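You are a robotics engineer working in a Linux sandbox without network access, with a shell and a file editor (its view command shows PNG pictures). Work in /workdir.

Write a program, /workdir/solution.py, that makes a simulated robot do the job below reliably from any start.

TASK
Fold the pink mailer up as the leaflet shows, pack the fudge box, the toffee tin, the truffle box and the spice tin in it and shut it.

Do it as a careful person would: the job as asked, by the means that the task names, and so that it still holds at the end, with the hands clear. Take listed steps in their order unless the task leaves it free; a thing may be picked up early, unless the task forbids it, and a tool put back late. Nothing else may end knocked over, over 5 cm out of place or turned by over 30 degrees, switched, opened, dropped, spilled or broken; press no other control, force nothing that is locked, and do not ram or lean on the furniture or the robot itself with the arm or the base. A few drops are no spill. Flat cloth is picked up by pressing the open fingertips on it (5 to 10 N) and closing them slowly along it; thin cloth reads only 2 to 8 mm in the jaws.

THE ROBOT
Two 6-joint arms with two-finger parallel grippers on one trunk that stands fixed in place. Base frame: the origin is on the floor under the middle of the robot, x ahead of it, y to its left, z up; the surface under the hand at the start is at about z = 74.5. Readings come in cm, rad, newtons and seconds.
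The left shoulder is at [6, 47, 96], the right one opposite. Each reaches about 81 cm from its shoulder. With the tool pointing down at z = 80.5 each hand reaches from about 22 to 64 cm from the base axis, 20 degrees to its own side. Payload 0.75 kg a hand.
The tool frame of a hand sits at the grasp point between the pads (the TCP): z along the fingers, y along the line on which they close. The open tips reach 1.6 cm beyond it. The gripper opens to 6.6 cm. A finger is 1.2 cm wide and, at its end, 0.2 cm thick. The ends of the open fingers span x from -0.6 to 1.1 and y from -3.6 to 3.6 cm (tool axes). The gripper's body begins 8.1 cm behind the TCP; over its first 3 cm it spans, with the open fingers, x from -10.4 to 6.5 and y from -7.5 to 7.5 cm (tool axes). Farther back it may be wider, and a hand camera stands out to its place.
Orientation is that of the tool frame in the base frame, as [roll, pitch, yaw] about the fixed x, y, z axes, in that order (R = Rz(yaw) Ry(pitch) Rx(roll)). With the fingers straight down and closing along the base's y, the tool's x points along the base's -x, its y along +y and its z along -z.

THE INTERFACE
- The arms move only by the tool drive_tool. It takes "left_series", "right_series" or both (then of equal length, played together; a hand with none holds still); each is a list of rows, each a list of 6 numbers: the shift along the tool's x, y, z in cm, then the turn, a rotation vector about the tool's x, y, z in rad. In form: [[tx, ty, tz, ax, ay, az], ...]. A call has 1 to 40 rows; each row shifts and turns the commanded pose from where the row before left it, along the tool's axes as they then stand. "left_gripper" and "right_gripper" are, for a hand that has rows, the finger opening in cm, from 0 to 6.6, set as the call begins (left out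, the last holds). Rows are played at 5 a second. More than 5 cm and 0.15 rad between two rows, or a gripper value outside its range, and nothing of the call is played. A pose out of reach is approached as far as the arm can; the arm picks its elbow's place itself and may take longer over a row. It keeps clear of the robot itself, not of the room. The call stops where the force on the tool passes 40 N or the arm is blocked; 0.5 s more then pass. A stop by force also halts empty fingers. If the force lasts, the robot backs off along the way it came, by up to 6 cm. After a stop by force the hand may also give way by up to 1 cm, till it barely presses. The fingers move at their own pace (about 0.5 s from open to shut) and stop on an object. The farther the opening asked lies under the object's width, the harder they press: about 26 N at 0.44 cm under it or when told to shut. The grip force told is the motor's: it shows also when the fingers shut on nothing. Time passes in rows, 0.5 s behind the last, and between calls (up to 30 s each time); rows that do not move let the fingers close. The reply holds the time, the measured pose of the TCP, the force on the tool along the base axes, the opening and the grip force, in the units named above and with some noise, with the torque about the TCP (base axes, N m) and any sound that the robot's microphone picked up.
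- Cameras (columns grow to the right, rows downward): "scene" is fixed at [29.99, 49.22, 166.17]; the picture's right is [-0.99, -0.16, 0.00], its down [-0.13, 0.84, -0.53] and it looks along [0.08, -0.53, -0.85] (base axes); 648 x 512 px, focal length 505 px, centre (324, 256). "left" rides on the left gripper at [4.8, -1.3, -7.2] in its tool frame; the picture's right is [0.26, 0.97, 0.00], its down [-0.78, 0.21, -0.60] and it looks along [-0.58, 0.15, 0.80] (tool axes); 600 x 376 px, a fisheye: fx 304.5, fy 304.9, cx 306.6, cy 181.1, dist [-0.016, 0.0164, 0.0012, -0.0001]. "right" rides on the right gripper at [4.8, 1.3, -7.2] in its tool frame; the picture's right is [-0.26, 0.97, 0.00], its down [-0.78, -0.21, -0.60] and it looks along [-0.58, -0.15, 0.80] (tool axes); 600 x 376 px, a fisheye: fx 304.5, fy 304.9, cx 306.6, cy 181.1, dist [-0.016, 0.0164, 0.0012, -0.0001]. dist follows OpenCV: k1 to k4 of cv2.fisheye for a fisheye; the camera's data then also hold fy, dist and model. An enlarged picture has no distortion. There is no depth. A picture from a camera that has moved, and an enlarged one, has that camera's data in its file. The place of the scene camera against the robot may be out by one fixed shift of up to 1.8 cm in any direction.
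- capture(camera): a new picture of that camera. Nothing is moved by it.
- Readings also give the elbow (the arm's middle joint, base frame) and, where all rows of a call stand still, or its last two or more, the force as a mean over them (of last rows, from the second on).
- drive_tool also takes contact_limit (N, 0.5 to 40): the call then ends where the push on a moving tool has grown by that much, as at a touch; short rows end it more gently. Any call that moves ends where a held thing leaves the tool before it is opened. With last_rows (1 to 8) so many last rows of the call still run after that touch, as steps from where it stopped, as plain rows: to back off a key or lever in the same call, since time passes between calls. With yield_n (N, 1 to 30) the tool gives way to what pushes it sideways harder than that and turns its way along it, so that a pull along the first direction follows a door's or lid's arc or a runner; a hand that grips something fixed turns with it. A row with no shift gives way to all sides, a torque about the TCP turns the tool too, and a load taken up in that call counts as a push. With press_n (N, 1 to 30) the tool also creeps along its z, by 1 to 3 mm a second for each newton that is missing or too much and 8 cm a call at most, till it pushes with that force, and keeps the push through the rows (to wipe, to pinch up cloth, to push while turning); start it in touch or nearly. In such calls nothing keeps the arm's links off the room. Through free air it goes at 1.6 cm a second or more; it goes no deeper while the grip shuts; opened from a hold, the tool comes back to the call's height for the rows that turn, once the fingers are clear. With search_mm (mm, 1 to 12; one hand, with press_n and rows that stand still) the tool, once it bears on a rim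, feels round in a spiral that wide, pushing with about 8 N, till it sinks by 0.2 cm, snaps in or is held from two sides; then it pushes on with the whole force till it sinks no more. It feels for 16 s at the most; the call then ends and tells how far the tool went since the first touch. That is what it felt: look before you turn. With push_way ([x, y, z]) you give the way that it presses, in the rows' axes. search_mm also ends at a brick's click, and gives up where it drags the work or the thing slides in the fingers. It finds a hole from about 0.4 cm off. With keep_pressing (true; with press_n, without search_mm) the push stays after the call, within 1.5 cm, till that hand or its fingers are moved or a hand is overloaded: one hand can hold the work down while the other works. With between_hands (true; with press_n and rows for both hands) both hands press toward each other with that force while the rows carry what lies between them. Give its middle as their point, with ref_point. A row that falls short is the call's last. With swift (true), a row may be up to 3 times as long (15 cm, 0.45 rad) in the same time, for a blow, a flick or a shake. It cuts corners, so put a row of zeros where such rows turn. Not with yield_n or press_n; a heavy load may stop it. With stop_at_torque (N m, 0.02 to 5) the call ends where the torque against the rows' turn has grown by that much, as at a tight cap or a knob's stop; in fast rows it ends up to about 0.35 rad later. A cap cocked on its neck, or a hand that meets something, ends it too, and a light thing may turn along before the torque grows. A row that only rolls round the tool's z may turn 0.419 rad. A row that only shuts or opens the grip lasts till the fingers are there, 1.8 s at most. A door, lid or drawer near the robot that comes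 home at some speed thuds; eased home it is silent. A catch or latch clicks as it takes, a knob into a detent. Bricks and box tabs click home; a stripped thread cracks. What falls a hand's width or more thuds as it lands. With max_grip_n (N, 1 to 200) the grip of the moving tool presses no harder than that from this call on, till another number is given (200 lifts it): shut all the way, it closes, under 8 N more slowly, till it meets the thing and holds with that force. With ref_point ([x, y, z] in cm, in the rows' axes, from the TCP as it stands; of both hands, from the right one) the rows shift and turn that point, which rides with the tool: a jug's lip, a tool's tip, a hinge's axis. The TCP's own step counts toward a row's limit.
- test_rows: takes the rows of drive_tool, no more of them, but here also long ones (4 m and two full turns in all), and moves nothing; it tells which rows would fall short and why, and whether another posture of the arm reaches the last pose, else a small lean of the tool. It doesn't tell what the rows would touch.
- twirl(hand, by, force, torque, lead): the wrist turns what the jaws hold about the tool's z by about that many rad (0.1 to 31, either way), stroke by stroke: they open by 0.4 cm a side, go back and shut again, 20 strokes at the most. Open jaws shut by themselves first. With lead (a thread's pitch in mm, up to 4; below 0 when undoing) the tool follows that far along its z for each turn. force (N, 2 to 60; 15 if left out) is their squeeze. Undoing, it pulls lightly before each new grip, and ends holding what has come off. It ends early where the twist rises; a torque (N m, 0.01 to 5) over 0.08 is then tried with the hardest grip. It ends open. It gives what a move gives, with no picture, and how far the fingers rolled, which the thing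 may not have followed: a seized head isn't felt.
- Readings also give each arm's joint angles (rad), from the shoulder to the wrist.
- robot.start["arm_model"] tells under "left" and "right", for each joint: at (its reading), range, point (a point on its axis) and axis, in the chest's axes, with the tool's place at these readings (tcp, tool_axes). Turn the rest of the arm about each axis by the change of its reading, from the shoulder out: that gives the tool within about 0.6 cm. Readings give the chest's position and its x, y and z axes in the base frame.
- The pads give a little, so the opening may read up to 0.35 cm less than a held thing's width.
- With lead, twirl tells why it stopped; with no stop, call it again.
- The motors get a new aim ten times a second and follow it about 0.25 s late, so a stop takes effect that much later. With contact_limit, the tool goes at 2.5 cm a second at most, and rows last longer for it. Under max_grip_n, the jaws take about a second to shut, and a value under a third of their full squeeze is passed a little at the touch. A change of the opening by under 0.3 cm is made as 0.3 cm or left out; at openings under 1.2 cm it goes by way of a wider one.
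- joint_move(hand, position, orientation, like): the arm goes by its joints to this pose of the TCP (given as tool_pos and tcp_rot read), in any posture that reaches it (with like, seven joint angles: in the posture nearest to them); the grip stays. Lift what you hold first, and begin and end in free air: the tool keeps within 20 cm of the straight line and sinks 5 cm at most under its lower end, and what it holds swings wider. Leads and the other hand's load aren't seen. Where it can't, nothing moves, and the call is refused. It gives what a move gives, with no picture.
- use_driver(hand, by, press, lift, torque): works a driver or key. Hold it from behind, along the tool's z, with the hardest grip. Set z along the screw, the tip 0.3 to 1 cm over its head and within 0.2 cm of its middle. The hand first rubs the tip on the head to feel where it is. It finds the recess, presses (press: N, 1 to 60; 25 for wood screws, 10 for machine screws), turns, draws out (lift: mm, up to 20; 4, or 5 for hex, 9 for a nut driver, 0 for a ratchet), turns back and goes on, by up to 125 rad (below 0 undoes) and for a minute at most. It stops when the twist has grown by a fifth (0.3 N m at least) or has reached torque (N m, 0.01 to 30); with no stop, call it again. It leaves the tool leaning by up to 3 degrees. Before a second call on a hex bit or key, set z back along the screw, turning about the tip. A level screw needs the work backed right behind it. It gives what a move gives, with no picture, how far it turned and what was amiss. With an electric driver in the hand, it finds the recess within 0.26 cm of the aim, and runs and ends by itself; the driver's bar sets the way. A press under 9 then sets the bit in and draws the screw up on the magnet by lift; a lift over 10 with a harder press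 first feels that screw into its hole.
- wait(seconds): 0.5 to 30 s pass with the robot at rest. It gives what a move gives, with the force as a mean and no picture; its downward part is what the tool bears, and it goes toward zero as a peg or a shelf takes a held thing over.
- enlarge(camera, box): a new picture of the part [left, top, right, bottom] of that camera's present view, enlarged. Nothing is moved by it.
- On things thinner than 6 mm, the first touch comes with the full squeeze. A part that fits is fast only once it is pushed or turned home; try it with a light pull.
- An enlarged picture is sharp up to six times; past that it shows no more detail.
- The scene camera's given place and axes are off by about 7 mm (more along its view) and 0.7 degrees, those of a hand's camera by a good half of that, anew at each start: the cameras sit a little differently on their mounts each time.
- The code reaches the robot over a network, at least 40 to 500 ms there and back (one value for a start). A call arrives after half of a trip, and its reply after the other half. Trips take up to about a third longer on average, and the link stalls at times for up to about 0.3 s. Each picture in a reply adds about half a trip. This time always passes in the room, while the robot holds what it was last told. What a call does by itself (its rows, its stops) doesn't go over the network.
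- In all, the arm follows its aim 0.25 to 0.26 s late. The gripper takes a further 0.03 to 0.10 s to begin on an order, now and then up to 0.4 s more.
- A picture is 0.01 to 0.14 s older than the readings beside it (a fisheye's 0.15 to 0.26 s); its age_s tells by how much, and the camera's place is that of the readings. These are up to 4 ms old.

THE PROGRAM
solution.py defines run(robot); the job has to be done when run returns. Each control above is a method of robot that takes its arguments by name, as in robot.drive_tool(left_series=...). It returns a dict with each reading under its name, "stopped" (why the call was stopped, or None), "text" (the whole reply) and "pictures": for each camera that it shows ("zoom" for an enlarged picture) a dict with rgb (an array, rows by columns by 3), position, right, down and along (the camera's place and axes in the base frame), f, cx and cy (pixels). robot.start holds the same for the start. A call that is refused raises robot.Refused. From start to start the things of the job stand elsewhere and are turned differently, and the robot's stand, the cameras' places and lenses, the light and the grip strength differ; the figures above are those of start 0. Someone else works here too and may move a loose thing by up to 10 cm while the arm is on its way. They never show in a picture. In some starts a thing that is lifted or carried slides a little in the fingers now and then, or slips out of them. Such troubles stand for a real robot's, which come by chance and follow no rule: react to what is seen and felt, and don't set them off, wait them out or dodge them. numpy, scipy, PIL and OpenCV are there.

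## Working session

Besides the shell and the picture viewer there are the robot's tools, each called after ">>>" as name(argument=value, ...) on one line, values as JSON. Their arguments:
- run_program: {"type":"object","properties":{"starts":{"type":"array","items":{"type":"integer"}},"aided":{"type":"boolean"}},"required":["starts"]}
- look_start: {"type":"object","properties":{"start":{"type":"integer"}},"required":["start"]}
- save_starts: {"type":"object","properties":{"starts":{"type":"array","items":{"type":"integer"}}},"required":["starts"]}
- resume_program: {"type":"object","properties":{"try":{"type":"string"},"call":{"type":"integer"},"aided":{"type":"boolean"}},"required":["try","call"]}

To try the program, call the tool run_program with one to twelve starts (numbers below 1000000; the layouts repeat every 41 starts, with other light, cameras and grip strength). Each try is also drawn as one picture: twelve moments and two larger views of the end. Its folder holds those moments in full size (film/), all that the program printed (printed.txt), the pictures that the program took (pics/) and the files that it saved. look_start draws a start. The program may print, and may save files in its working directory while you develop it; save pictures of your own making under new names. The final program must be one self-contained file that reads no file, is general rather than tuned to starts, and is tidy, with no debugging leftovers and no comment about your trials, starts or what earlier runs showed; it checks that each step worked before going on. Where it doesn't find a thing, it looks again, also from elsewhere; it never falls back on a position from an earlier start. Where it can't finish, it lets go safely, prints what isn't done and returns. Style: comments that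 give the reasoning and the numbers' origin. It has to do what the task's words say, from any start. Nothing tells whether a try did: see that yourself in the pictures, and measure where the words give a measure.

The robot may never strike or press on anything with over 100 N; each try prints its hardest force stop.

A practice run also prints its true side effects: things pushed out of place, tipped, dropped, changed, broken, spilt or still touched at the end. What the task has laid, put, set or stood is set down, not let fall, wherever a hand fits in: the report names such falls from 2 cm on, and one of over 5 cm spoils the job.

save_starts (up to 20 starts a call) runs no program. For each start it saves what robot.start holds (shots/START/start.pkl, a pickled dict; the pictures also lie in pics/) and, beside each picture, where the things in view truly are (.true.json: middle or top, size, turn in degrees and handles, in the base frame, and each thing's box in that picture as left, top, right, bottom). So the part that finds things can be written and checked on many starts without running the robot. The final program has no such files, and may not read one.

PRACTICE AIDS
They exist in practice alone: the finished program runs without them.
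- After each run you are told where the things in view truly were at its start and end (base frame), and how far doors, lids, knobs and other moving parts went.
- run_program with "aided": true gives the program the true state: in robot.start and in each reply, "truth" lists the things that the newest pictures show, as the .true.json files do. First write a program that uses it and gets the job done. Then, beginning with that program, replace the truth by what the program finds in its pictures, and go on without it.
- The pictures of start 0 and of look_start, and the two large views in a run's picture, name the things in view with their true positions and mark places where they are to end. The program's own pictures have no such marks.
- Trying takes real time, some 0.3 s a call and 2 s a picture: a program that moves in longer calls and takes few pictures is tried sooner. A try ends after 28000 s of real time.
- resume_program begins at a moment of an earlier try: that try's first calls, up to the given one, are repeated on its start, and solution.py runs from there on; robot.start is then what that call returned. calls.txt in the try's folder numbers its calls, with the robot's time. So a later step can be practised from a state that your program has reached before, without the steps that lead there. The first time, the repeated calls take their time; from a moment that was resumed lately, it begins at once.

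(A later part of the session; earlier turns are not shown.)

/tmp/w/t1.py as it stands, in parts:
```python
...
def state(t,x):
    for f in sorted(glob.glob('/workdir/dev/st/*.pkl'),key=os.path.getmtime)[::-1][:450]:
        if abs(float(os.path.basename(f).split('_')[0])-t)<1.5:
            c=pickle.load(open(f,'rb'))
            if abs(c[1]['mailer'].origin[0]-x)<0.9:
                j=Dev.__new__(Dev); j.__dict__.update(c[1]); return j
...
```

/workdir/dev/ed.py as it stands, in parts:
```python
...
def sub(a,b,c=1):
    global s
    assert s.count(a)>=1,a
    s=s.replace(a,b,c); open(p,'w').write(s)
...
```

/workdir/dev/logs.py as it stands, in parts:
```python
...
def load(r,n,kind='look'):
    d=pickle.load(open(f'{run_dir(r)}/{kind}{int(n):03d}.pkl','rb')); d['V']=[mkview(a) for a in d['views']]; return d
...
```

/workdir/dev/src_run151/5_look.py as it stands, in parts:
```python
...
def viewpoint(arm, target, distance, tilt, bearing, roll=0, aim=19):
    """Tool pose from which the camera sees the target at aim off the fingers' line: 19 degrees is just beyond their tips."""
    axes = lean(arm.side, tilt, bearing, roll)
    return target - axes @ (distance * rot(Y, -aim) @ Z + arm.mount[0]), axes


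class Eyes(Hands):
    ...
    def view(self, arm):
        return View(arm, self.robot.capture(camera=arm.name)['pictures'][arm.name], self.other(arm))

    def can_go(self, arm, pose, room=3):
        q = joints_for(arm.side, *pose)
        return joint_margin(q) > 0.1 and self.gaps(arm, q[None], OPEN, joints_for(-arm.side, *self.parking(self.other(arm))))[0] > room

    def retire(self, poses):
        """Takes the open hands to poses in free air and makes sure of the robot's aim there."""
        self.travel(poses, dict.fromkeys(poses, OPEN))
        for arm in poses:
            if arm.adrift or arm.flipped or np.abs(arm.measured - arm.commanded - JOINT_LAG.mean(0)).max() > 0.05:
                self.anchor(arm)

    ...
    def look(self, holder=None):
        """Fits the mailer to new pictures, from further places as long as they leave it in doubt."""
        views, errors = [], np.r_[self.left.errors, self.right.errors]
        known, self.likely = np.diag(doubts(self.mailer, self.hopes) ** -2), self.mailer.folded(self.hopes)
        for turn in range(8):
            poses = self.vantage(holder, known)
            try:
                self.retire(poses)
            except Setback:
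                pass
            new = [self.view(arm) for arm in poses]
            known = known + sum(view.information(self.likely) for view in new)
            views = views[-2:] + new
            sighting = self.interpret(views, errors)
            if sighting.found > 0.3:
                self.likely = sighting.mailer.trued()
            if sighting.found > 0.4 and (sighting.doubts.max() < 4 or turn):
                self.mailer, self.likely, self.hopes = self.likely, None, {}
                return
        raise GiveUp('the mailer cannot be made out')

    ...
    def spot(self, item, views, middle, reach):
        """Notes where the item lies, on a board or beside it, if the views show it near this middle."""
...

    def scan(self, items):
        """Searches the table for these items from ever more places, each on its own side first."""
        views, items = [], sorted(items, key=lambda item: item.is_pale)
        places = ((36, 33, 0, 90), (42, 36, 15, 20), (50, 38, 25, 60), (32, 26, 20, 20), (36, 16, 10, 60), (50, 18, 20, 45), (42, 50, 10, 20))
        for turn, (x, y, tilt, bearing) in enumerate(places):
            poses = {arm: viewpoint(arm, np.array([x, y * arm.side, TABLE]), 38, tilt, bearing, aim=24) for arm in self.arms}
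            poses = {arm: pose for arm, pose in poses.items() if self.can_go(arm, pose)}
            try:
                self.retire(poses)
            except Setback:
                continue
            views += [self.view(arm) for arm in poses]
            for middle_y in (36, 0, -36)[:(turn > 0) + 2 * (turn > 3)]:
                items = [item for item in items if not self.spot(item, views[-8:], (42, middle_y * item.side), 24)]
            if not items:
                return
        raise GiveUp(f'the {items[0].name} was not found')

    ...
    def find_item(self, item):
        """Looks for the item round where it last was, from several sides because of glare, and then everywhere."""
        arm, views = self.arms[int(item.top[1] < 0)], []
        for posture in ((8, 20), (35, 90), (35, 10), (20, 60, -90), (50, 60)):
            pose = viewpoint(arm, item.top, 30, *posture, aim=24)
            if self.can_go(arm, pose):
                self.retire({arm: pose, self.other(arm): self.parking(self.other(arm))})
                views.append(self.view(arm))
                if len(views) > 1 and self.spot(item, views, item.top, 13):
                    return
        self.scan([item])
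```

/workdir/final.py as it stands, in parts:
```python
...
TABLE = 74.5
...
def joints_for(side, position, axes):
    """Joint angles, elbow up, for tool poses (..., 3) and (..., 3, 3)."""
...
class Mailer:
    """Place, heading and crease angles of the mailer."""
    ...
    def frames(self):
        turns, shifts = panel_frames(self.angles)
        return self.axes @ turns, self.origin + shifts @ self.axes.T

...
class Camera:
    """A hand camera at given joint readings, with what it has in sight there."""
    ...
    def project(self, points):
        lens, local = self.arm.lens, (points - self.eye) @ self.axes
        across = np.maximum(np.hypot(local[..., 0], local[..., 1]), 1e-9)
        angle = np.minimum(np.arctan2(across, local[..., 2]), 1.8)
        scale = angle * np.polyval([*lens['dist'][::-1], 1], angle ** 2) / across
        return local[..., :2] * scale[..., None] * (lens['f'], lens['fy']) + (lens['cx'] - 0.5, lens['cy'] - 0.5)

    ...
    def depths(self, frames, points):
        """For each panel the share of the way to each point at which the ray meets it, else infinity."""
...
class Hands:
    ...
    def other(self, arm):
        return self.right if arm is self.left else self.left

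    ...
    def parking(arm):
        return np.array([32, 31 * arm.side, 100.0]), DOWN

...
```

>>> save_starts(starts=[41,42,43,44,45,46,47,48,49,50,51,52,53,54,55,56,57,58,59,67])

```text
shots/41: start.pkl, pics/000_scene.true.json, pics/000_right.true.json, pics/000_left.true.json
shots/42: start.pkl, pics/000_scene.true.json, pics/000_right.true.json, pics/000_left.true.json
shots/43: start.pkl, pics/000_scene.true.json, pics/000_right.true.json, pics/000_left.true.json
shots/44: start.pkl, pics/000_scene.true.json, pics/000_right.true.json, pics/000_left.true.json
shots/45: start.pkl, pics/000_scene.true.json, pics/000_right.true.json, pics/000_left.true.json
shots/46: start.pkl, pics/000_scene.true.json, pics/000_right.true.json, pics/000_left.true.json
shots/47: start.pkl, pics/000_scene.true.json, pics/000_right.true.json, pics/000_left.true.json
shots/48: start.pkl, pics/000_scene.true.json, pics/000_right.true.json, pics/000_left.true.json
shots/49: start.pkl, pics/000_scene.true.json, pics/000_right.true.json, pics/000_left.true.json
shots/50: start.pkl, pics/000_scene.true.json, pics/000_right.true.json, pics/000_left.true.json
shots/51: start.pkl, pics/000_scene.true.json, pics/000_right.true.json, pics/000_left.true.json
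shots/52: start.pkl, pics/000_scene.true.json, pics/000_right.true.json, pics/000_left.true.json
shots/53: start.pkl, pics/000_scene.true.json, pics/000_right.true.json, pics/000_left.true.json
shots/54: start.pkl, pics/000_scene.true.json, pics/000_right.true.json, pics/000_left.true.json
shots/55: start.pkl, pics/000_scene.true.json, pics/000_right.true.json, pics/000_left.true.json
shots/56: start.pkl, pics/000_scene.true.json, pics/000_right.true.json, pics/000_left.true.json
shots/57: start.pkl, pics/000_scene.true.json, pics/000_right.true.json, pics/000_left.true.json
shots/58: start.pkl, pics/000_scene.true.json, pics/000_right.true.json, pics/000_left.true.json
shots/59: start.pkl, pics/000_scene.true.json, pics/000_right.true.json, pics/000_left.true.json
shots/67: start.pkl, pics/000_scene.true.json, pics/000_right.true.json, pics/000_left.true.json
```

>>> save_starts(starts=[82,83,84,85,86,87,88,89,90,91,92,93,94,95,96,97,98,99,100,101])

```text
shots/82: start.pkl, pics/000_scene.true.json, pics/000_right.true.json, pics/000_left.true.json
shots/83: start.pkl, pics/000_scene.true.json, pics/000_right.true.json, pics/000_left.true.json
shots/84: start.pkl, pics/000_scene.true.json, pics/000_right.true.json, pics/000_left.true.json
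shots/85: start.pkl, pics/000_scene.true.json, pics/000_right.true.json, pics/000_left.true.json
shots/86: start.pkl, pics/000_scene.true.json, pics/000_right.true.json, pics/000_left.true.json
shots/87: start.pkl, pics/000_scene.true.json, pics/000_right.true.json, pics/000_left.true.json
shots/88: start.pkl, pics/000_scene.true.json, pics/000_right.true.json, pics/000_left.true.json
shots/89: start.pkl, pics/000_scene.true.json, pics/000_right.true.json, pics/000_left.true.json
shots/90: start.pkl, pics/000_scene.true.json, pics/000_right.true.json, pics/000_left.true.json
shots/91: start.pkl, pics/000_scene.true.json, pics/000_right.true.json, pics/000_left.true.json
shots/92: start.pkl, pics/000_scene.true.json, pics/000_right.true.json, pics/000_left.true.json
shots/93: start.pkl, pics/000_scene.true.json, pics/000_right.true.json, pics/000_left.true.json
shots/94: start.pkl, pics/000_scene.true.json, pics/000_right.true.json, pics/000_left.true.json
shots/95: start.pkl, pics/000_scene.true.json, pics/000_right.true.json, pics/000_left.true.json
shots/96: start.pkl, pics/000_scene.true.json, pics/000_right.true.json, pics/000_left.true.json
shots/97: start.pkl, pics/000_scene.true.json, pics/000_right.true.json, pics/000_left.true.json
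shots/98: start.pkl, pics/000_scene.true.json, pics/000_right.true.json, pics/000_left.true.json
shots/99: start.pkl, pics/000_scene.true.json, pics/000_right.true.json, pics/000_left.true.json
shots/100: start.pkl, pics/000_scene.true.json, pics/000_right.true.json, pics/000_left.true.json
shots/101: start.pkl, pics/000_scene.true.json, pics/000_right.true.json, pics/000_left.true.json
```

```bash
cd /workdir; cat > /tmp/w/t4.py <<'EOF'
import pickle,glob,numpy as np,cv2,os
rows=[]
for d in sorted(glob.glob('shots/*'),key=lambda d:int(d[6:])):
    s=pickle.load(open(d+'/start.pkl','rb')); r=[int(d[6:])]
    for c in('left','right'):
        im=s['pictures'][c]['rgb']; r+=[(im.min(2)>245).mean()*100,(im.max(2)>250).mean()*100,np.percentile(im.mean(2),70)]
    rows.append(r)
R=np.array(rows); np.set_printoptions(precision=0,suppress=True,linewidth=200)
print(len(R)); k=np.argsort(-np.maximum(R[:,2],R[:,5])); print(R[k[:14]]); k=np.argsort(np.minimum(R[:,3],R[:,6])); print(R[k[:5]])
k=np.argsort(-np.maximum(R[:,2],R[:,5]))[:9]; ims=[]
for i in k:
    s=pickle.load(open(f'shots/{int(R[i,0])}/start.pkl','rb'))
    for c in('left','right'):
        im=cv2.resize(s['pictures'][c]['rgb'][...,::-1],None,fx=.36,fy=.36,interpolation=cv2.INTER_AREA); cv2.putText(im,f'{int(R[i,0])}{c[0]}',(3,14),0,.5,(255,0,0),2); ims.append(im)
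cv2.imwrite('pics/a.png',np.vstack([np.hstack(ims[i:i+6]) for i in range(0,18,6)]))
EOF
tools/py /tmp/w/t4.py; sed -n 125,280p src/2_vision.py
```

```text
60
[[  5.   8.  26. 221.  24.  58. 245.]
 [ 67.  21.  57. 235.   0.   1. 184.]
 [ 14.  19.  56. 220.   0.  16. 199.]
 [ 90.   2.  37. 195.   6.  56. 211.]
 [ 86.  21.  56. 227.   0.   0. 181.]
 [ 43.  11.  46. 210.   7.  55. 207.]
 [ 44.   5.  54. 210.   0.   0. 179.]
 [100.   6.  38. 207.  12.  54. 218.]
 [101.   0.  18. 183.  12.  53. 220.]
 [ 18.   0.  35. 197.   8.  53. 206.]
 [ 57.   0.  29. 179.   0.  49. 208.]
 [ 52.  14.  49. 220.   1.  41. 198.]
 [ 93.   0.  33. 192.   1.  49. 198.]
 [ 13.   3.  44. 198.  10.  48. 221.]]
[[ 45.   0.  29. 188.   0.   0. 129.]
 [ 54.   0.   0. 141.   0.  22. 185.]
 [ 41.   0.   0. 147.   0.  28. 175.]
 [  2.   0.   0. 151.   0.   0. 148.]
 [ 48.   0.   0. 149.   1.  18. 162.]]
        wooden = self.free & (hue < -0.1) & (smooth[..., 0] > 90)
        self.wood = np.median(np.r_[-np.diff(self.logs[wooden][::7]), [(0.24, 0.33)]], axis=0)
        votes = np.where(smooth.min(2) > 215, 0.3, np.clip(5 * hue, -1, 1))     # overexposed, card goes white and wood yellow
        self.votes = cv2.resize(votes * self.free, None, fx=0.25, fy=0.25, interpolation=cv2.INTER_AREA)

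    def overlap(self, frames):
        """Pink pixels less wooden ones in the silhouette of the panels."""
        turns, shifts = frames
        points = np.einsum('nij,nj->ni', turns[OUTLINE_PANEL, :, :2], OUTLINE_POINT) + shifts[OUTLINE_PANEL]
        silhouette = np.zeros(self.votes.shape, np.uint8)
        for outline in np.split((self.project(points) * 4 - 6).astype(np.int32), OUTLINE_STARTS):
            cv2.fillPoly(silhouette, [outline], 1, shift=4)
        return float((self.votes * silhouette).sum())

    def evidence(self, edges, reach):
        """How much the picture looks like each edge, from 0 to 1, at whole pixels up to reach off it."""
        steps = np.arange(-reach - 1.5, reach + 1.6)
        pixels = edges.pixels[:, None] + steps[:, None] * edges.normals[:, None]
        pinkness, brightness, free = (self.sample(image, pixels, order) for image, order in
                                      ((self.pinkness, 1), (self.brightness, 1), (self.free, 0)))
        drop = (pinkness[:, :-3] - pinkness[:, 3:]) / 0.12
        step = np.abs(brightness[:, :-3] - brightness[:, 3:]) / 0.15
        strength = np.where(edges.bare[:, None], drop, np.maximum(drop, step)).clip(0)
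        return strength / np.sqrt(1 + strength ** 2) * free[:, :-3] * free[:, 3:] * (pinkness[:, :-3] > -0.04)

    def support(self, mailer):
        """Grows with each edge of this mailer that is there, and falls with each that is missing."""
        edges = self.edges(mailer)
        return (edges.weights * ((self.evidence(edges, 2) * (0.85, 0.96, 1, 0.96, 0.85)).max(1) - 0.4)).sum()

    def measure(self, mailer, reach):
        """Offsets of the edges found from those expected, weights, and their rates per mailer and camera error."""
        edges = self.edges(mailer)
        evidence = self.evidence(edges, reach + 1)
        steps, rows = np.arange(-reach - 1, reach + 2), np.arange(len(evidence))
        best = 1 + (evidence * np.exp(-0.25 * (steps / reach) ** 2))[:, 1:-1].argmax(1)
        before, peak, after = (evidence[rows, best + shift] for shift in (-1, 0, 1))
        offsets = steps[best] + np.clip(0.5 * (before - after) / np.minimum(before - 2 * peak + after, -1e-6), -1, 1)
        return offsets, edges.weights * np.clip(2 * peak - 0.5, 0, 1), *self.rates(mailer, edges), edges.weights.sum()


def search(score, start, steps, rounds=3):
    """Climbs the score along each coordinate, with the steps halved from round to round."""
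    best, value = np.array(start, float), score(np.array(start, float))
    for scale in 0.5 ** np.arange(rounds):
        for _ in range(12):
            trials = [best + sign * scale * step for step in np.diag(steps)[np.array(steps) > 0] for sign in (1, -1)]
            values = [score(trial) for trial in trials]
            if max(values) <= value:
                break
            best, value = trials[int(np.argmax(values))], max(values)
    return best


def locate(views, mailer, shift, turn):
    """The mailer put where its silhouette covers the pink best, within this shift and turn."""
    turns, shifts = panel_frames(mailer.angles)

    def score(pose):
        axes = rot(Z, pose[2])
        return sum(view.overlap((axes @ turns, shifts @ axes.T + (pose[0], pose[1], TABLE))) for view in views)

    shifted, turned = (step * np.arange(-(span // step), span // step + 1) for span, step in ((shift, 3), (turn, 12)))
    grid = mailer.vector()[:3] + np.array(list(itertools.product(shifted, shifted, turned)))
    starts = grid[np.argsort([-score(pose) for pose in grid])[:3]]
    return Mailer(*max((search(score, start, (1.5, 1.5, 6), 4) for start in starts), key=score), mailer.angles)


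def errors_of(side):
    return slice(MAILER_SIZE + 12 * (side < 0), MAILER_SIZE + 12 * (side < 0) + 12)


def fit(views, guess, mean, covariance, reaches=(10, 7, 5, 3, 3)):
    """Draws the model's edges onto those in the pictures, looking less far in each round.

    Returns the estimate, its covariance and the share of the edges in sight that were found.
    """
    size, total = len(mean), len(mean) + 6 * len(views)
    prior = np.diag(np.r_[np.zeros(size), np.tile(VIEW_ERRORS ** -2, len(views))])
    prior[:size, :size] = np.linalg.inv(covariance)
    estimate, mean = (np.r_[vector, np.zeros(total - size)] for vector in (guess, mean))

    def place_views():
        for i, view in enumerate(views):
            view.place(estimate[errors_of(view.arm.side)] + np.r_[np.zeros(6), estimate[size + 6 * i:size + 6 * i + 6]])

    for reach in reaches:
        place_views()
        mailer, parts = Mailer.from_vector(estimate[:MAILER_SIZE]), []
        for i, view in enumerate(views):
            offsets, weights, by_mailer, by_camera, in_sight = view.measure(mailer, reach)
            rates = np.zeros((len(offsets), total))
            rates[:, :MAILER_SIZE], rates[:, errors_of(view.arm.side)] = by_mailer, by_camera
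            rates[:, size + 6 * i:size + 6 * i + 6] = by_camera[:, 6:]
            parts.append((offsets, weights, rates, [in_sight]))
        offsets, weights, rates, in_sight = (np.concatenate(part) for part in zip(*parts))
        change, noise = np.zeros(total), max(0.7, reach / 5)
        for tolerance in (3, 3, 1.5, 1, 1):
            # Neighbouring samples share their errors, so about six of them count as one.
            trust = weights / (1 + ((offsets - rates @ change) / (noise * tolerance)) ** 2) / (6 * noise ** 2)
            information = rates.T @ (rates * trust[:, None]) + prior
            change = np.linalg.solve(information, rates.T @ (trust * offsets) + prior @ (mean - estimate))
        estimate = estimate + change
    place_views()
    found = weights[np.abs(offsets - rates @ change) < 1.5].sum() / (in_sight.sum() + 20)
    return estimate[:size], np.linalg.inv(information)[:size, :size], found


def doubts(mailer, hopes):
    """How far each number of the mailer's vector may be off after a move: a crease that was never bent stays flat."""
    return np.r_[2.0, 2.0, 8.0, [12.0 if name in hopes else 3.0 if mailer.angles[name] > 4 else 0.6 for name in CREASES]]


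def refine(views, mailer, errors, spreads, reaches=(10, 7, 5, 3, 3)):
    """The mailer fitted with the arms' errors known, the share of its edges that were found, and the doubts left."""
    mean = np.r_[mailer.vector(), errors]
    estimate, covariance, found = fit(views, mean, mean, np.diag(np.r_[spreads, np.full(len(errors), 1e-6)] ** 2), reaches)
    return Sighting(Mailer.from_vector(estimate[:MAILER_SIZE]), found, np.sqrt(covariance.diagonal()[:MAILER_SIZE]))


def likeness(views, mailer):
    frames = mailer.frames()
    return sum(view.support(mailer) + 0.1 * view.overlap(frames) for view in views)


def shape_up(views, mailer, hopes, errors, spreads):
    """Fits the mailer, trying every angle for each of the creases in hopes."""
    mailer = refine(views, mailer, errors, spreads).mailer
    for name in hopes:
        trials = [mailer.folded({name: angle}) for angle in (mailer.angles[name], *range(-6, 125, 3))]
        if name == 'lid':       # a flap that is tucked in turns with it, its rim sliding down the front wall
            trials += [mailer.folded({'lid': angle, 'flap': 158 - 0.76 * angle}) for angle in range(62, 93, 3)]
        mailer = max(trials, key=lambda trial: likeness(views, trial) - 0.05 * abs(trial.angles[name] - mailer.angles[name]))
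    return refine(views, mailer, errors, spreads, (5, 3, 3))


def interpret(views, before, hopes, errors):
    """The mailer that explains the views best, whether or not the creases in hopes went as hoped
    and whether it has stayed, slid a little or been moved far."""
    spreads, shapes = doubts(before, hopes), (before.folded(hopes), before)[:1 + bool(hopes)]
    results = [shape_up(views, shape, hopes, errors, spreads) for shape in shapes]
    for span in ((0, 0), (12, 180)):
        for shape, stayed in zip(shapes, results):
            moved = locate(views, shape, *span)
            if (np.abs(moved.vector() - stayed.mailer.vector())[:3] > (0.5, 0.5, 2)).any():
                results.append(shape_up(views, moved, hopes, errors, spreads))
        best = max(results, key=lambda result: likeness(views, result.mailer))
        loose = list(dict.fromkeys([*hopes, 'lid', 'flap', 'left wing', 'right wing']))
        for _ in range(3):      # a right fit finds 0.55 of the edges and more; the lid's parts can hide each other's error
            if best.found < 0.52:
                results.append(shape_up(views, best.mailer, loose, errors, doubts(best.mailer, loose)))
                best = max(results, key=lambda result: likeness(views, result.mailer))
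        if best.found > 0.45:
            break
    return best
```

View /workdir/pics/a.png

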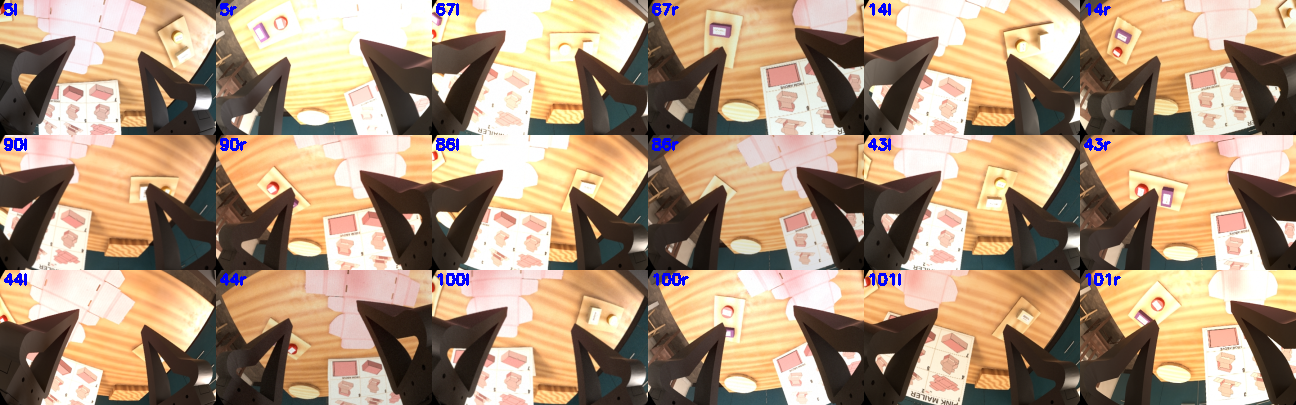

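```bash
cd /workdir; cat > /tmp/w/e.py <<'EOF'
from ed import *
load(5)
sub('''    def scan(self, items):
''','''    def look_across(self, target):
        """A view by the hand on the far side, for when the near one's camera is so overexposed that all tints are lost."""
        arm = self.arms[int(target[1] > 0)]
        for posture in itertools.product((40, 47, 54), (40, 50), (90, 65)):
            pose = viewpoint(arm, target, *posture, aim=24)
            if self.can_go(arm, pose):
                self.retire({arm: pose, self.other(arm): self.parking(self.other(arm))})
                return [self.view(arm)]
        return []

    def scan(self, items):
''')
sub('''                self.retire(poses)
            except Setback:
                continue
            views += [self.view(arm) for arm in poses]
''','''                self.retire(poses)
                views += [self.view(arm) for arm in poses]
                if turn % 2 == 0 and turn:
                    views += self.look_across(np.array([x, 36 * items[0].side, TABLE]))
            except Setback:
                continue
''')
sub('''        self.scan([item])
''','''        if not self.spot(item, views + self.look_across(item.top), item.top, 13):
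            self.scan([item])
''')
EOF
tools/py /tmp/w/e.py; tail -45 src/5_look.py | head -5; tools/build.sh; cat > /tmp/w/t5.py <<'EOF'
import sys; sys.path.insert(0,'/tmp/w')
from t1 import *
import itertools
j=state(146.3,23.1)
for m in (Mailer(28,0,0),Mailer(36.5,0,0,{**dict.fromkeys(F.CREASES,90.),'lid':0,'flap':0,'left wing':0,'right wing':0})):
  j.mailer=m; j.room.leaflet=np.array([62,0,74.5])
  for x,y in((50,36),(36,36),(42,36),(31,35),(54,43),(44,24),(52,-54),(35,-44)):
    t=np.array([x,y,77.]); arm=j.arms[int(y>0)]
    for p in itertools.product((40,47,54),(40,50),(90,65)):
        pose=F.viewpoint(arm,t,*p,aim=24)
        if j.can_go(arm,pose):
            q=F.joints_for(arm.side,*pose); c=F.Camera(arm,q-arm.errors[:6]); print(t,p,pose[0],c.eye,c.project(t[None]),np.isinf(c.depths(m.frames(),t[None])).all()); break
    else: print(t,None)
EOF
tools/py /tmp/w/t5.py
```

```text
        """A view by the hand on the far side, for when the near one's camera is so overexposed that all tints are lost."""
        arm = self.arms[int(target[1] > 0)]
        for posture in itertools.product((40, 47, 54), (40, 50), (90, 65)):
            pose = viewpoint(arm, target, *posture, aim=24)
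            if self.can_go(arm, pose):
[50. 36. 77.] (40, 50, 90) [38.4 12.8 94.7] [ 34.3   8.2 100.4] [[338.9 105.3]] True
[36. 36. 77.] (40, 40, 90) [24.4 16.2 98.4] [ 20.3  12.7 104.9] [[338.9 105.3]] True
[42. 36. 77.] (40, 40, 90) [30.4 16.2 98.4] [ 26.3  12.7 104.9] [[338.9 105.3]] True
[31. 35. 77.] (40, 40, 90) [19.4 15.2 98.4] [ 15.3  11.7 104.9] [[338.9 105.3]] True
[54. 43. 77.] (47, 50, 90) [39.6 14.9 98.8] [ 35.4  10.3 104.5] [[339.  105.8]] True
[44. 24. 77.] (40, 40, 90) [32.4  4.2 98.4] [ 28.3   0.7 104.9] [[338.9 105.3]] True
[ 52. -54.  77.] None
[ 35. -44.  77.] (40, 50, 90) [ 23.6 -20.7  94.8] [ 18.4 -16.  100.2] [[272.7 111.5]] True
[50. 36. 77.] (40, 50, 65) [29.7 19.9 94.7] [ 24.   17.4 100.4] [[338.9 105.3]] True
[36. 36. 77.] (40, 40, 90) [24.4 16.2 98.4] [ 20.3  12.7 104.9] [[338.9 105.3]] True
[42. 36. 77.] (40, 40, 90) [30.4 16.2 98.4] [ 26.3  12.7 104.9] [[338.9 105.3]] True
[31. 35. 77.] (40, 40, 90) [19.4 15.2 98.4] [ 15.3  11.7 104.9] [[338.9 105.3]] True
[54. 43. 77.] (54, 50, 90) [ 36.8  10.  102.9] [ 32.6   5.4 108.6] [[339.1 106.1]] True
[44. 24. 77.] (40, 40, 90) [32.4  4.2 98.4] [ 28.3   0.7 104.9] [[338.9 105.3]] True
[ 52. -54.  77.] None
[ 35. -44.  77.] (40, 50, 90) [ 23.6 -20.7  94.8] [ 18.4 -16.  100.2] [[272.7 111.5]] True
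```

```bash
cd /workdir; sed -i 's/itertools.product((40, 47, 54), (40, 50), (90, 65))/itertools.product((40, 47, 54), (40, 50, 60), (90, 65))/' src/5_look.py; tools/stub.sh "QUIET=True,VERBOSE=8,TRUTH=False,CAM=None,MAXTRY={'lock_sides':5,'raise_sides':4,'fold_ears':4,'raise_front_wall':7,'raise_back_wall':9,'shut':9,'pack':5}"; tools/py -c "import final"; cp final.py dev/final_run153.py
```

```text
(no output)
```

>>> run_program(starts=[67,86,52,14,60,70,5,45,100,43], aided=true)

```text
start 67: the program ran to its end; ended at 1133 s after 440 calls; force stops 0; side effects: none; picture: runs/155_start67/film.png
truly, at the start (base frame, cm): pink mailer middle [22.6, 2.3, 74.6], turned -84.0 degrees; fudge box middle [40.1, 35.4, 76.3], turned -158.0 degrees; pink mailer inside top [23.0, 2.3, 74.8], turned -84.0 degrees; toffee tin middle [42.9, 26.8, 76.3], turned -169.0 degrees; truffle box middle [39.6, -31.2, 76.3], turned -116.0 degrees; spice tin middle [47.4, -35.6, 76.3], turned -127.0 degrees; pink mailer right back ear middle [32.2, -8.2, 74.6], turned to 0.0 degrees (shut 90.0, open 0.0); pink mailer right lid wing middle [40.7, -6.1, 74.6], turned to 0.0 degrees (shut 90.0, open 0.0); pink mailer right inner wall middle [24.6, -16.3, 74.6], turned to 0.0 degrees (shut 90.0, open 0.0); pink mailer right wall top middle [24.3, -13.1, 74.6], turned to 0.0 degrees (shut 90.0, open 0.0); second sweets board middle [43.5, -33.4, 74.9], turned -120.0 degrees; pink mailer right outer wall middle [23.9, -9.9, 74.6], turned to -0.0 degrees (shut 90.0, open 0.0); pink mailer left back ear middle [29.7, 14.6, 74.6], turned to 0.0 degrees (shut 90.0, open 0.0); pink mailer left lid wing middle [38.4, 14.4, 74.6], turned to 0.0 degrees (shut 90.0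, open 0.0); pink mailer left outer wall middle [21.3, 14.5, 74.6], turned to -0.0 degrees (shut 90.0, open 0.0); pink mailer back wall middle [31.1, 3.2, 74.6], turned to -0.0 degrees (shut 90.0, open 0.0)
truly, at the end (base frame, cm): pink mailer left wall top middle [35.9, 9.4, 80.4], turned to 91.4 degrees (shut 90.0, open 0.0); pink mailer right wall top middle [37.1, -8.6, 80.4], turned to 91.3 degrees (shut 90.0, open 0.0); pink mailer left lid wing middle [36.0, 8.6, 78.1], turned to 88.9 degrees (shut 90.0, open 0.0); pink mailer left outer wall middle [35.9, 9.7, 77.6], turned to 89.5 degrees (shut 90.0, open 0.0); pink mailer left inner wall middle [35.9, 9.0, 77.6], turned to 87.9 degrees (shut 90.0, open 0.0); pink mailer lid middle [36.5, 0.4, 80.2], turned to 91.3 degrees (shut 90.0, open 0.0); pink mailer right lid wing middle [37.1, -7.8, 78.1], turned to 88.9 degrees (shut 90.0, open 0.0); pink mailer right inner wall middle [37.1, -8.2, 77.6], turned to 88.0 degrees (shut 90.0, open 0.0); pink mailer right outer wall middle [37.1, -8.9, 77.6], turned to 89.5 degrees (shut 90.0, open 0.0); pink mailer front wall middle [30.8, 0.0, 77.5], turned to 89.3 degrees (shut 90.0, open 0.0); pink mailer tuck flap middle [31.1, 0.0, 77.4], turned to 88.2 degrees (shut 90.0, open 0.0); pink mailer back wall middle [42.1, 0.8, 77.6], turned to 91.1 degrees (shut 90.0, open 0.0); first sweets board middle [42.3, 31.4, 74.9], turned -158.0 degrees; mailer leaflet middle [66.5, -1.9, 87.8], turned -90.0 degrees; second sweets board middle [43.5, -34.1, 74.9], turned -118.0 degrees
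truly, parts that move: pink mailer right back ear turns from 90 (shut) to 0 (open) degrees: 0 at the start, 0 to 89.9 on the way, 89.5 at the end; pink mailer right lid wing turns from 90 (shut) to 0 (open) degrees: 0 at the start, 0 to 106.2 on the way, 88.9 at the end; pink mailer right inner wall turns from 90 (shut) to 0 (open) degrees: 0 at the start, 0 to 109.6 on the way, 88 at the end; pink mailer right wall top turns from 90 (shut) to 0 (open) degrees: 0 at the start, -0.1 to 98.7 on the way, 91.3 at the end; pink mailer right outer wall turns from 90 (shut) to 0 (open) degrees: -0 at the start, -0 to 90.4 on the way, 89.5 at the end; pink mailer left back ear turns from 90 (shut) to 0 (open) degrees: 0 at the start, 0 to 89.8 on the way, 89.5 at the end; pink mailer left lid wing turns from 90 (shut) to 0 (open) degrees: 0 at the start, 0 to 104.6 on the way, 88.9 at the end; pink mailer left outer wall turns from 90 (shut) to 0 (open) degrees: -0 at the start, -3.3 to 90.3 on the way, 89.5 at the end
 440 t1133 [36.5,0.4,364] lid=91 flap=88 LF=84~ RW=89 | 0.53 [-0.5  0.  -0.1] VIS flap=94/88 LW=71/89
 END 440 1132.8
 cpu 151

start 86: the program ran to its end; ended at 939 s after 383 calls; force stops 0; side effects: none; picture: runs/155_start86/film.png
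truly, at the start (base frame, cm): pink mailer middle [30.1, -4.8, 74.6], turned -80.0 degrees; fudge box middle [41.5, 29.6, 76.3], turned -81.0 degrees; pink mailer inside top [30.5, -4.7, 74.8], turned -80.0 degrees; toffee tin middle [50.4, 30.4, 76.3], turned -92.0 degrees; truffle box middle [49.1, -49.2, 76.3], turned 33.0 degrees; spice tin middle [44.7, -41.3, 76.3], turned 22.0 degrees; pink mailer left back ear middle [36.5, 8.0, 74.6], turned to 0.0 degrees (shut 90.0, open 0.0); pink mailer left wall top middle [27.5, 10.5, 74.6], turned to 0.0 degrees (shut 90.0, open 0.0); pink mailer left outer wall middle [28.0, 7.3, 74.6], turned to -0.0 degrees (shut 90.0, open 0.0); pink mailer left inner wall middle [26.9, 13.6, 74.6], turned to 0.0 degrees (shut 90.0, open 0.0); pink mailer right outer wall middle [32.2, -16.8, 74.6], turned to -0.0 degrees (shut 90.0, open 0.0); pink mailer left lid wing middle [45.2, 8.3, 74.6], turned to 0.0 degrees (shut 90.0, open 0.0); pink mailer right wall top middle [32.7, -20.0, 74.6], turned to 0.0 degrees (shut 90.0, open 0.0); pink mailer right inner wall middle [33.3, -23.2, 74.6], turned to 0.0 degrees (shut 90.0, open 0.0); pink mailer right front ear middle [23.8, -17.5, 74.6], turned to -0.0 degrees (shut 90.0, open 0.0); pink mailer back wall middle [38.6, -3.3, 74.6], turned to -0.0 degrees (shut 90.0, open 0.0)
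truly, at the end (base frame, cm): pink mailer right wall top middle [37.1, -8.4, 80.4], turned to 90.9 degrees (shut 90.0, open 0.0); pink mailer lid middle [36.1, 0.6, 80.2], turned to 91.4 degrees (shut 90.0, open 0.0); pink mailer right lid wing middle [37.0, -7.6, 78.1], turned to 88.9 degrees (shut 90.0, open 0.0); pink mailer front wall middle [30.4, 0.0, 77.5], turned to 89.4 degrees (shut 90.0, open 0.0); pink mailer tuck flap middle [30.7, 0.0, 77.4], turned to 88.1 degrees (shut 90.0, open 0.0); pink mailer right inner wall middle [37.0, -8.0, 77.6], turned to 88.4 degrees (shut 90.0, open 0.0); pink mailer right outer wall middle [37.1, -8.7, 77.6], turned to 89.5 degrees (shut 90.0, open 0.0); pink mailer left wall top middle [35.1, 9.6, 80.5], turned to 89.4 degrees (shut 90.0, open 0.0); pink mailer left lid wing middle [35.2, 8.8, 78.1], turned to 88.9 degrees (shut 90.0, open 0.0); pink mailer back wall middle [41.6, 1.2, 77.6], turned to 91.0 degrees (shut 90.0, open 0.0); pink mailer left inner wall middle [35.1, 9.2, 77.6], turned to 89.9 degrees (shut 90.0, open 0.0); pink mailer left outer wall middle [35.0, 9.9, 77.6], turned to 89.5 degrees (shut 90.0, open 0.0); mailer leaflet middle [73.2, 3.2, 87.8], turned -80.0 degrees; first sweets board middle [45.9, 30.0, 74.9], turned -85.0 degrees; second sweets board middle [46.9, -45.3, 74.9], turned 29.0 degrees
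truly, parts that move: pink mailer left back ear turns from 90 (shut) to 0 (open) degrees: 0 at the start, 0 to 90 on the way, 89.5 at the end; pink mailer left wall top turns from 90 (shut) to 0 (open) degrees: 0 at the start, -0.5 to 95 on the way, 89.4 at the end; pink mailer left outer wall turns from 90 (shut) to 0 (open) degrees: -0 at the start, -1.7 to 90.4 on the way, 89.5 at the end; pink mailer left inner wall turns from 90 (shut) to 0 (open) degrees: 0 at the start, -0.4 to 103.9 on the way, 89.9 at the end; pink mailer right outer wall turns from 90 (shut) to 0 (open) degrees: -0 at the start, -0 to 90.4 on the way, 89.5 at the end; pink mailer left lid wing turns from 90 (shut) to 0 (open) degrees: 0 at the start, 0 to 97.3 on the way, 88.9 at the end; pink mailer right wall top turns from 90 (shut) to 0 (open) degrees: 0 at the start, -0.4 to 99.2 on the way, 90.9 at the end; pink mailer right inner wall turns from 90 (shut) to 0 (open) degrees: 0 at the start, -0.4 to 101.3 on the way, 88.4 at the end
 383 t938 [36.1,0.6,366] front=89 flap=88 RW=89 | 0.51 ±RW12 [ 0.  -0.7 -0. ] VIS LW=83/89 RW=105/89
 END 383 938.3
 cpu 107

start 52: the program ran to its end; ended at 1143 s after 418 calls; force stops 0; side effects: none; picture: runs/155_start52/film.png
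truly, at the start (base frame, cm): pink mailer middle [29.0, -7.1, 74.6], turned -82.0 degrees; fudge box middle [38.1, 31.6, 76.3], turned 112.0 degrees; pink mailer inside top [29.4, -7.1, 74.8], turned -82.0 degrees; toffee tin middle [29.5, 28.9, 76.3], turned 101.0 degrees; truffle box middle [54.9, -33.2, 76.3], turned 134.0 degrees; spice tin middle [47.9, -39.0, 76.3], turned 123.0 degrees; second sweets board middle [51.4, -36.1, 74.9], turned 130.0 degrees; pink mailer right back ear middle [39.0, -17.3, 74.6], turned to 0.0 degrees (shut 90.0, open 0.0); pink mailer right inner wall middle [31.7, -25.6, 74.6], turned to 0.0 degrees (shut 90.0, open 0.0); pink mailer right lid wing middle [47.3, -14.9, 74.6], turned to 0.0 degrees (shut 90.0, open 0.0); pink mailer right wall top middle [31.2, -22.5, 74.6], turned to 0.0 degrees (shut 90.0, open 0.0); pink mailer left wall top middle [26.7, 8.2, 74.6], turned to 0.0 degrees (shut 90.0, open 0.0); pink mailer left outer wall middle [27.2, 5.0, 74.6], turned to -0.0 degrees (shut 90.0, open 0.0); pink mailer left inner wall middle [26.3, 11.3, 74.6], turned to 0.0 degrees (shut 90.0, open 0.0); pink mailer right outer wall middle [30.8, -19.3, 74.6], turned to -0.0 degrees (shut 90.0, open 0.0); pink mailer left back ear middle [35.6, 5.4, 74.6], turned to 0.0 degrees (shut 90.0, open 0.0)
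truly, at the end (base frame, cm): pink mailer middle [35.1, -0.5, 74.6], turned -86.0 degrees; pink mailer right wall top middle [35.7, -9.5, 80.4], turned to 93.6 degrees (shut 90.0, open 0.0); pink mailer right lid wing middle [35.7, -8.7, 78.1], turned to 88.9 degrees (shut 90.0, open 0.0); pink mailer right outer wall middle [35.7, -9.9, 77.6], turned to 89.5 degrees (shut 90.0, open 0.0); pink mailer right inner wall middle [35.7, -9.1, 77.6], turned to 85.7 degrees (shut 90.0, open 0.0); pink mailer left wall top middle [34.4, 8.5, 80.4], turned to 92.9 degrees (shut 90.0, open 0.0); pink mailer lid middle [35.1, -0.5, 80.2], turned to 91.3 degrees (shut 90.0, open 0.0); pink mailer left lid wing middle [34.5, 7.7, 78.1], turned to 88.9 degrees (shut 90.0, open 0.0); pink mailer back wall middle [40.6, -0.1, 77.6], turned to 91.1 degrees (shut 90.0, open 0.0); pink mailer left inner wall middle [34.5, 8.1, 77.6], turned to 86.4 degrees (shut 90.0, open 0.0); pink mailer left outer wall middle [34.4, 8.8, 77.6], turned to 89.5 degrees (shut 90.0, open 0.0); pink mailer front wall middle [29.4, -0.9, 77.5], turned to 89.3 degrees (shut 90.0, open 0.0); pink mailer tuck flap middle [29.7, -0.9, 77.4], turned to 88.2 degrees (shut 90.0, open 0.0); first sweets board middle [33.8, 30.2, 74.9], turned 108.0 degrees; second sweets board middle [51.4, -36.1, 74.9], turned 130.0 degrees; mailer leaflet middle [71.9, 2.9, 87.8], turned -83.0 degrees
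truly, parts that move: pink mailer right back ear turns from 90 (shut) to 0 (open) degrees: 0 at the start, 0 to 89.8 on the way, 89.5 at the end; pink mailer right inner wall turns from 90 (shut) to 0 (open) degrees: 0 at the start, 0 to 108.5 on the way, 85.7 at the end; pink mailer right lid wing turns from 90 (shut) to 0 (open) degrees: 0 at the start, -0.2 to 112.4 on the way, 88.9 at the end; pink mailer right wall top turns from 90 (shut) to 0 (open) degrees: 0 at the start, -0.2 to 98.8 on the way, 93.6 at the end; pink mailer left wall top turns from 90 (shut) to 0 (open) degrees: 0 at the start, -0.1 to 95 on the way, 92.9 at the end; pink mailer left outer wall turns from 90 (shut) to 0 (open) degrees: -0 at the start, -0 to 90.3 on the way, 89.5 at the end; pink mailer left inner wall turns from 90 (shut) to 0 (open) degrees: 0 at the start, 0 to 103.1 on the way, 86.4 at the end; pink mailer right outer wall turns from 90 (shut) to 0 (open) degrees: -0 at the start, -5 to 90.3 on the way, 89.5 at the end
press_lid 4:  418 t1142 [35.1,-0.5,364] lid=91 | 0.60 [0.5 0.2 0.3] VIS RW=73/89
 END 418 1141.9
 cpu 107

start 14: the program ran to its end; ended at 1097 s after 431 calls; force stops 0; side effects: none; picture: runs/155_start14/film.png
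truly, at the start (base frame, cm): pink mailer middle [23.6, 0.1, 74.6], turned -94.0 degrees; fudge box middle [32.9, 38.4, 76.3], turned -143.0 degrees; pink mailer inside top [24.0, 0.0, 74.8], turned -94.0 degrees; toffee tin middle [37.9, 30.9, 76.3], turned -154.0 degrees; truffle box middle [33.2, -40.8, 76.3], turned -139.0 degrees; spice tin middle [38.6, -48.0, 76.3], turned -150.0 degrees; pink mailer left back ear middle [32.8, 10.9, 74.6], turned to 0.0 degrees (shut 90.0, open 0.0); pink mailer left outer wall middle [24.5, 12.3, 74.6], turned to -0.0 degrees (shut 90.0, open 0.0); pink mailer left wall top middle [24.7, 15.5, 74.6], turned to 0.0 degrees (shut 90.0, open 0.0); pink mailer left lid wing middle [41.4, 9.1, 74.6], turned to 0.0 degrees (shut 90.0, open 0.0); pink mailer left inner wall middle [25.0, 18.7, 74.6], turned to 0.0 degrees (shut 90.0, open 0.0); pink mailer back wall middle [32.2, -0.5, 74.6], turned to -0.0 degrees (shut 90.0, open 0.0); pink mailer right back ear middle [31.2, -12.0, 74.6], turned to 0.0 degrees (shut 90.0, open 0.0); pink mailer lid middle [40.5, -1.2, 74.6], turned to -0.0 degrees (shut 90.0, open 0.0); pink mailer left front ear middle [16.1, 12.1, 74.6], turned to -0.0 degrees (shut 90.0, open 0.0); pink mailer right lid wing middle [39.9, -11.5, 74.6], turned to 0.0 degrees (shut 90.0, open 0.0)
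truly, at the end (base frame, cm): pink mailer left wall top middle [33.6, 8.8, 80.5], turned to 90.2 degrees (shut 90.0, open 0.0); pink mailer right wall top middle [34.7, -9.2, 80.4], turned to 93.3 degrees (shut 90.0, open 0.0); pink mailer lid middle [34.2, -0.2, 80.2], turned to 91.2 degrees (shut 90.0, open 0.0); pink mailer left lid wing middle [33.7, 8.0, 78.1], turned to 88.9 degrees (shut 90.0, open 0.0); pink mailer left inner wall middle [33.7, 8.4, 77.6], turned to 89.1 degrees (shut 90.0, open 0.0); pink mailer right lid wing middle [34.7, -8.4, 78.1], turned to 88.9 degrees (shut 90.0, open 0.0); pink mailer left outer wall middle [33.6, 9.1, 77.6], turned to 89.5 degrees (shut 90.0, open 0.0); pink mailer back wall middle [39.8, 0.1, 77.6], turned to 91.2 degrees (shut 90.0, open 0.0); pink mailer right inner wall middle [34.7, -8.8, 77.6], turned to 86.0 degrees (shut 90.0, open 0.0); pink mailer right outer wall middle [34.7, -9.5, 77.6], turned to 89.5 degrees (shut 90.0, open 0.0); pink mailer front wall middle [28.5, -0.5, 77.5], turned to 89.2 degrees (shut 90.0, open 0.0); pink mailer tuck flap middle [28.8, -0.5, 77.4], turned to 88.3 degrees (shut 90.0, open 0.0); mailer leaflet middle [68.6, -1.6, 87.8], turned -89.0 degrees; first sweets board middle [35.4, 34.6, 74.9], turned -146.0 degrees; second sweets board middle [35.9, -44.4, 74.9], turned -143.0 degrees
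truly, parts that move: pink mailer left back ear turns from 90 (shut) to 0 (open) degrees: 0 at the start, 0 to 90 on the way, 89.5 at the end; pink mailer left outer wall turns from 90 (shut) to 0 (open) degrees: -0 at the start, -1.9 to 90.4 on the way, 89.5 at the end; pink mailer left wall top turns from 90 (shut) to 0 (open) degrees: 0 at the start, -0.5 to 92.4 on the way, 90.2 at the end; pink mailer left lid wing turns from 90 (shut) to 0 (open) degrees: 0 at the start, 0 to 111.2 on the way, 88.9 at the end; pink mailer left inner wall turns from 90 (shut) to 0 (open) degrees: 0 at the start, -0.5 to 109.3 on the way, 89.1 at the end; pink mailer back wall turns from 90 (shut) to 0 (open) degrees: -0 at the start, -0 to 91.3 on the way, 91.2 at the end; pink mailer right back ear turns from 90 (shut) to 0 (open) degrees: 0 at the start, 0 to 89.8 on the way, 89.5 at the end; pink mailer lid turns from 90 (shut) to 0 (open) degrees: -0 at the start, -4.5 to 91.2 on the way, 91.2 at the end
press_lid 5:  431 t1096 [34.2,-0.2,363] front=89 lid=91 flap=88 | 0.62 [0.7 0.1 0.9] 
 END 431 1096.3
 cpu 114

start 60: the program ran to its end; ended at 1101 s after 422 calls; force stops 0; side effects: none; picture: runs/155_start60/film.png
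truly, at the start (base frame, cm): pink mailer middle [23.0, 6.0, 74.6], turned -94.0 degrees; fudge box middle [41.4, 44.6, 76.3], turned -100.0 degrees; pink mailer inside top [23.4, 6.0, 74.8], turned -94.0 degrees; toffee tin middle [50.1, 42.4, 76.3], turned -111.0 degrees; truffle box middle [44.3, -33.9, 76.3], turned 29.0 degrees; spice tin middle [40.4, -25.8, 76.3], turned 18.0 degrees; pink mailer left lid wing middle [40.7, 15.1, 74.6], turned to 0.0 degrees (shut 90.0, open 0.0); first sweets board middle [45.8, 43.5, 74.9], turned -104.0 degrees; pink mailer left back ear middle [32.2, 16.9, 74.6], turned to 0.0 degrees (shut 90.0, open 0.0); pink mailer left inner wall middle [24.3, 24.7, 74.6], turned to 0.0 degrees (shut 90.0, open 0.0); pink mailer right back ear middle [30.6, -6.0, 74.6], turned to 0.0 degrees (shut 90.0, open 0.0); pink mailer left wall top middle [24.1, 21.5, 74.6], turned to 0.0 degrees (shut 90.0, open 0.0); pink mailer right lid wing middle [39.2, -5.5, 74.6], turned to 0.0 degrees (shut 90.0, open 0.0); pink mailer left outer wall middle [23.9, 18.3, 74.6], turned to -0.0 degrees (shut 90.0, open 0.0); pink mailer right wall top middle [21.9, -9.4, 74.6], turned to 0.0 degrees (shut 90.0, open 0.0); pink mailer right inner wall middle [21.7, -12.6, 74.6], turned to 0.0 degrees (shut 90.0, open 0.0)
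truly, at the end (base frame, cm): pink mailer middle [33.4, 1.3, 74.6], turned -85.0 degrees; pink mailer left wall top middle [32.6, 10.3, 80.5], turned to 86.7 degrees (shut 90.0, open 0.0); pink mailer right wall top middle [34.3, -7.7, 80.4], turned to 91.0 degrees (shut 90.0, open 0.0); pink mailer front wall middle [27.8, 0.8, 77.5], turned to 89.5 degrees (shut 90.0, open 0.0); pink mailer tuck flap middle [28.1, 0.8, 77.4], turned to 88.0 degrees (shut 90.0, open 0.0); pink mailer left lid wing middle [32.7, 9.5, 78.1], turned to 88.9 degrees (shut 90.0, open 0.0); pink mailer left inner wall middle [32.6, 9.9, 77.6], turned to 92.6 degrees (shut 90.0, open 0.0); pink mailer left outer wall middle [32.5, 10.6, 77.6], turned to 89.5 degrees (shut 90.0, open 0.0); pink mailer lid middle [33.5, 1.3, 80.2], turned to 91.5 degrees (shut 90.0, open 0.0); pink mailer right lid wing middle [34.2, -6.9, 78.1], turned to 88.9 degrees (shut 90.0, open 0.0); pink mailer right inner wall middle [34.2, -7.3, 77.6], turned to 88.3 degrees (shut 90.0, open 0.0); pink mailer right outer wall middle [34.3, -8.0, 77.6], turned to 89.5 degrees (shut 90.0, open 0.0); pink mailer back wall middle [39.0, 1.8, 77.6], turned to 90.9 degrees (shut 90.0, open 0.0); second sweets board middle [42.4, -29.8, 74.9], turned 25.0 degrees; mailer leaflet middle [65.3, 7.1, 87.8], turned -94.0 degrees
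truly, parts that move: pink mailer left lid wing turns from 90 (shut) to 0 (open) degrees: 0 at the start, 0 to 118.7 on the way, 88.9 at the end; pink mailer left back ear turns from 90 (shut) to 0 (open) degrees: 0 at the start, 0 to 93.2 on the way, 89.5 at the end; pink mailer left inner wall turns from 90 (shut) to 0 (open) degrees: 0 at the start, 0 to 111.2 on the way, 92.6 at the end; pink mailer right back ear turns from 90 (shut) to 0 (open) degrees: 0 at the start, 0 to 89.9 on the way, 89.5 at the end; pink mailer left wall top turns from 90 (shut) to 0 (open) degrees: 0 at the start, -0.2 to 87.4 on the way, 86.7 at the end; pink mailer right lid wing turns from 90 (shut) to 0 (open) degrees: 0 at the start, 0 to 103.2 on the way, 88.9 at the end; pink mailer left outer wall turns from 90 (shut) to 0 (open) degrees: -0 at the start, -5.1 to 90.3 on the way, 89.5 at the end; pink mailer right wall top turns from 90 (shut) to 0 (open) degrees: 0 at the start, -0.9 to 98.9 on the way, 91 at the end
 422 t1100 [33.4,1.3,5] lid=92 flap=88 LF=95~ | 0.66  
 END 422 1100.5
 cpu 114

start 70: the program ran to its end; ended at 1077 s after 396 calls; force stops 0; side effects: none; picture: runs/155_start70/film.png
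truly, at the start (base frame, cm): pink mailer middle [23.9, -5.6, 74.6], turned -87.0 degrees; fudge box middle [48.0, 32.6, 76.3], turned 73.0 degrees; pink mailer inside top [24.3, -5.6, 74.8], turned -87.0 degrees; toffee tin middle [39.6, 35.8, 76.3], turned 62.0 degrees; truffle box middle [35.2, -43.9, 76.3], turned -95.0 degrees; spice tin middle [44.1, -45.3, 76.3], turned -106.0 degrees; pink mailer left back ear middle [31.7, 6.3, 74.6], turned to 0.0 degrees (shut 90.0, open 0.0); pink mailer left lid wing middle [40.3, 5.6, 74.6], turned to 0.0 degrees (shut 90.0, open 0.0); pink mailer back wall middle [32.5, -5.1, 74.6], turned to -0.0 degrees (shut 90.0, open 0.0); pink mailer left outer wall middle [23.2, 6.6, 74.6], turned to -0.0 degrees (shut 90.0, open 0.0); pink mailer lid middle [40.8, -4.7, 74.6], turned to -0.0 degrees (shut 90.0, open 0.0); pink mailer left wall top middle [23.0, 9.8, 74.6], turned to 0.0 degrees (shut 90.0, open 0.0); pink mailer left inner wall middle [22.9, 13.0, 74.6], turned to 0.0 degrees (shut 90.0, open 0.0); pink mailer tuck flap middle [48.8, -4.2, 74.6], turned to -0.0 degrees (shut 90.0, open 0.0); pink mailer left front ear middle [14.9, 5.3, 74.6], turned to -0.0 degrees (shut 90.0, open 0.0); pink mailer right lid wing middle [41.5, -15.0, 74.6], turned to 0.0 degrees (shut 90.0, open 0.0)
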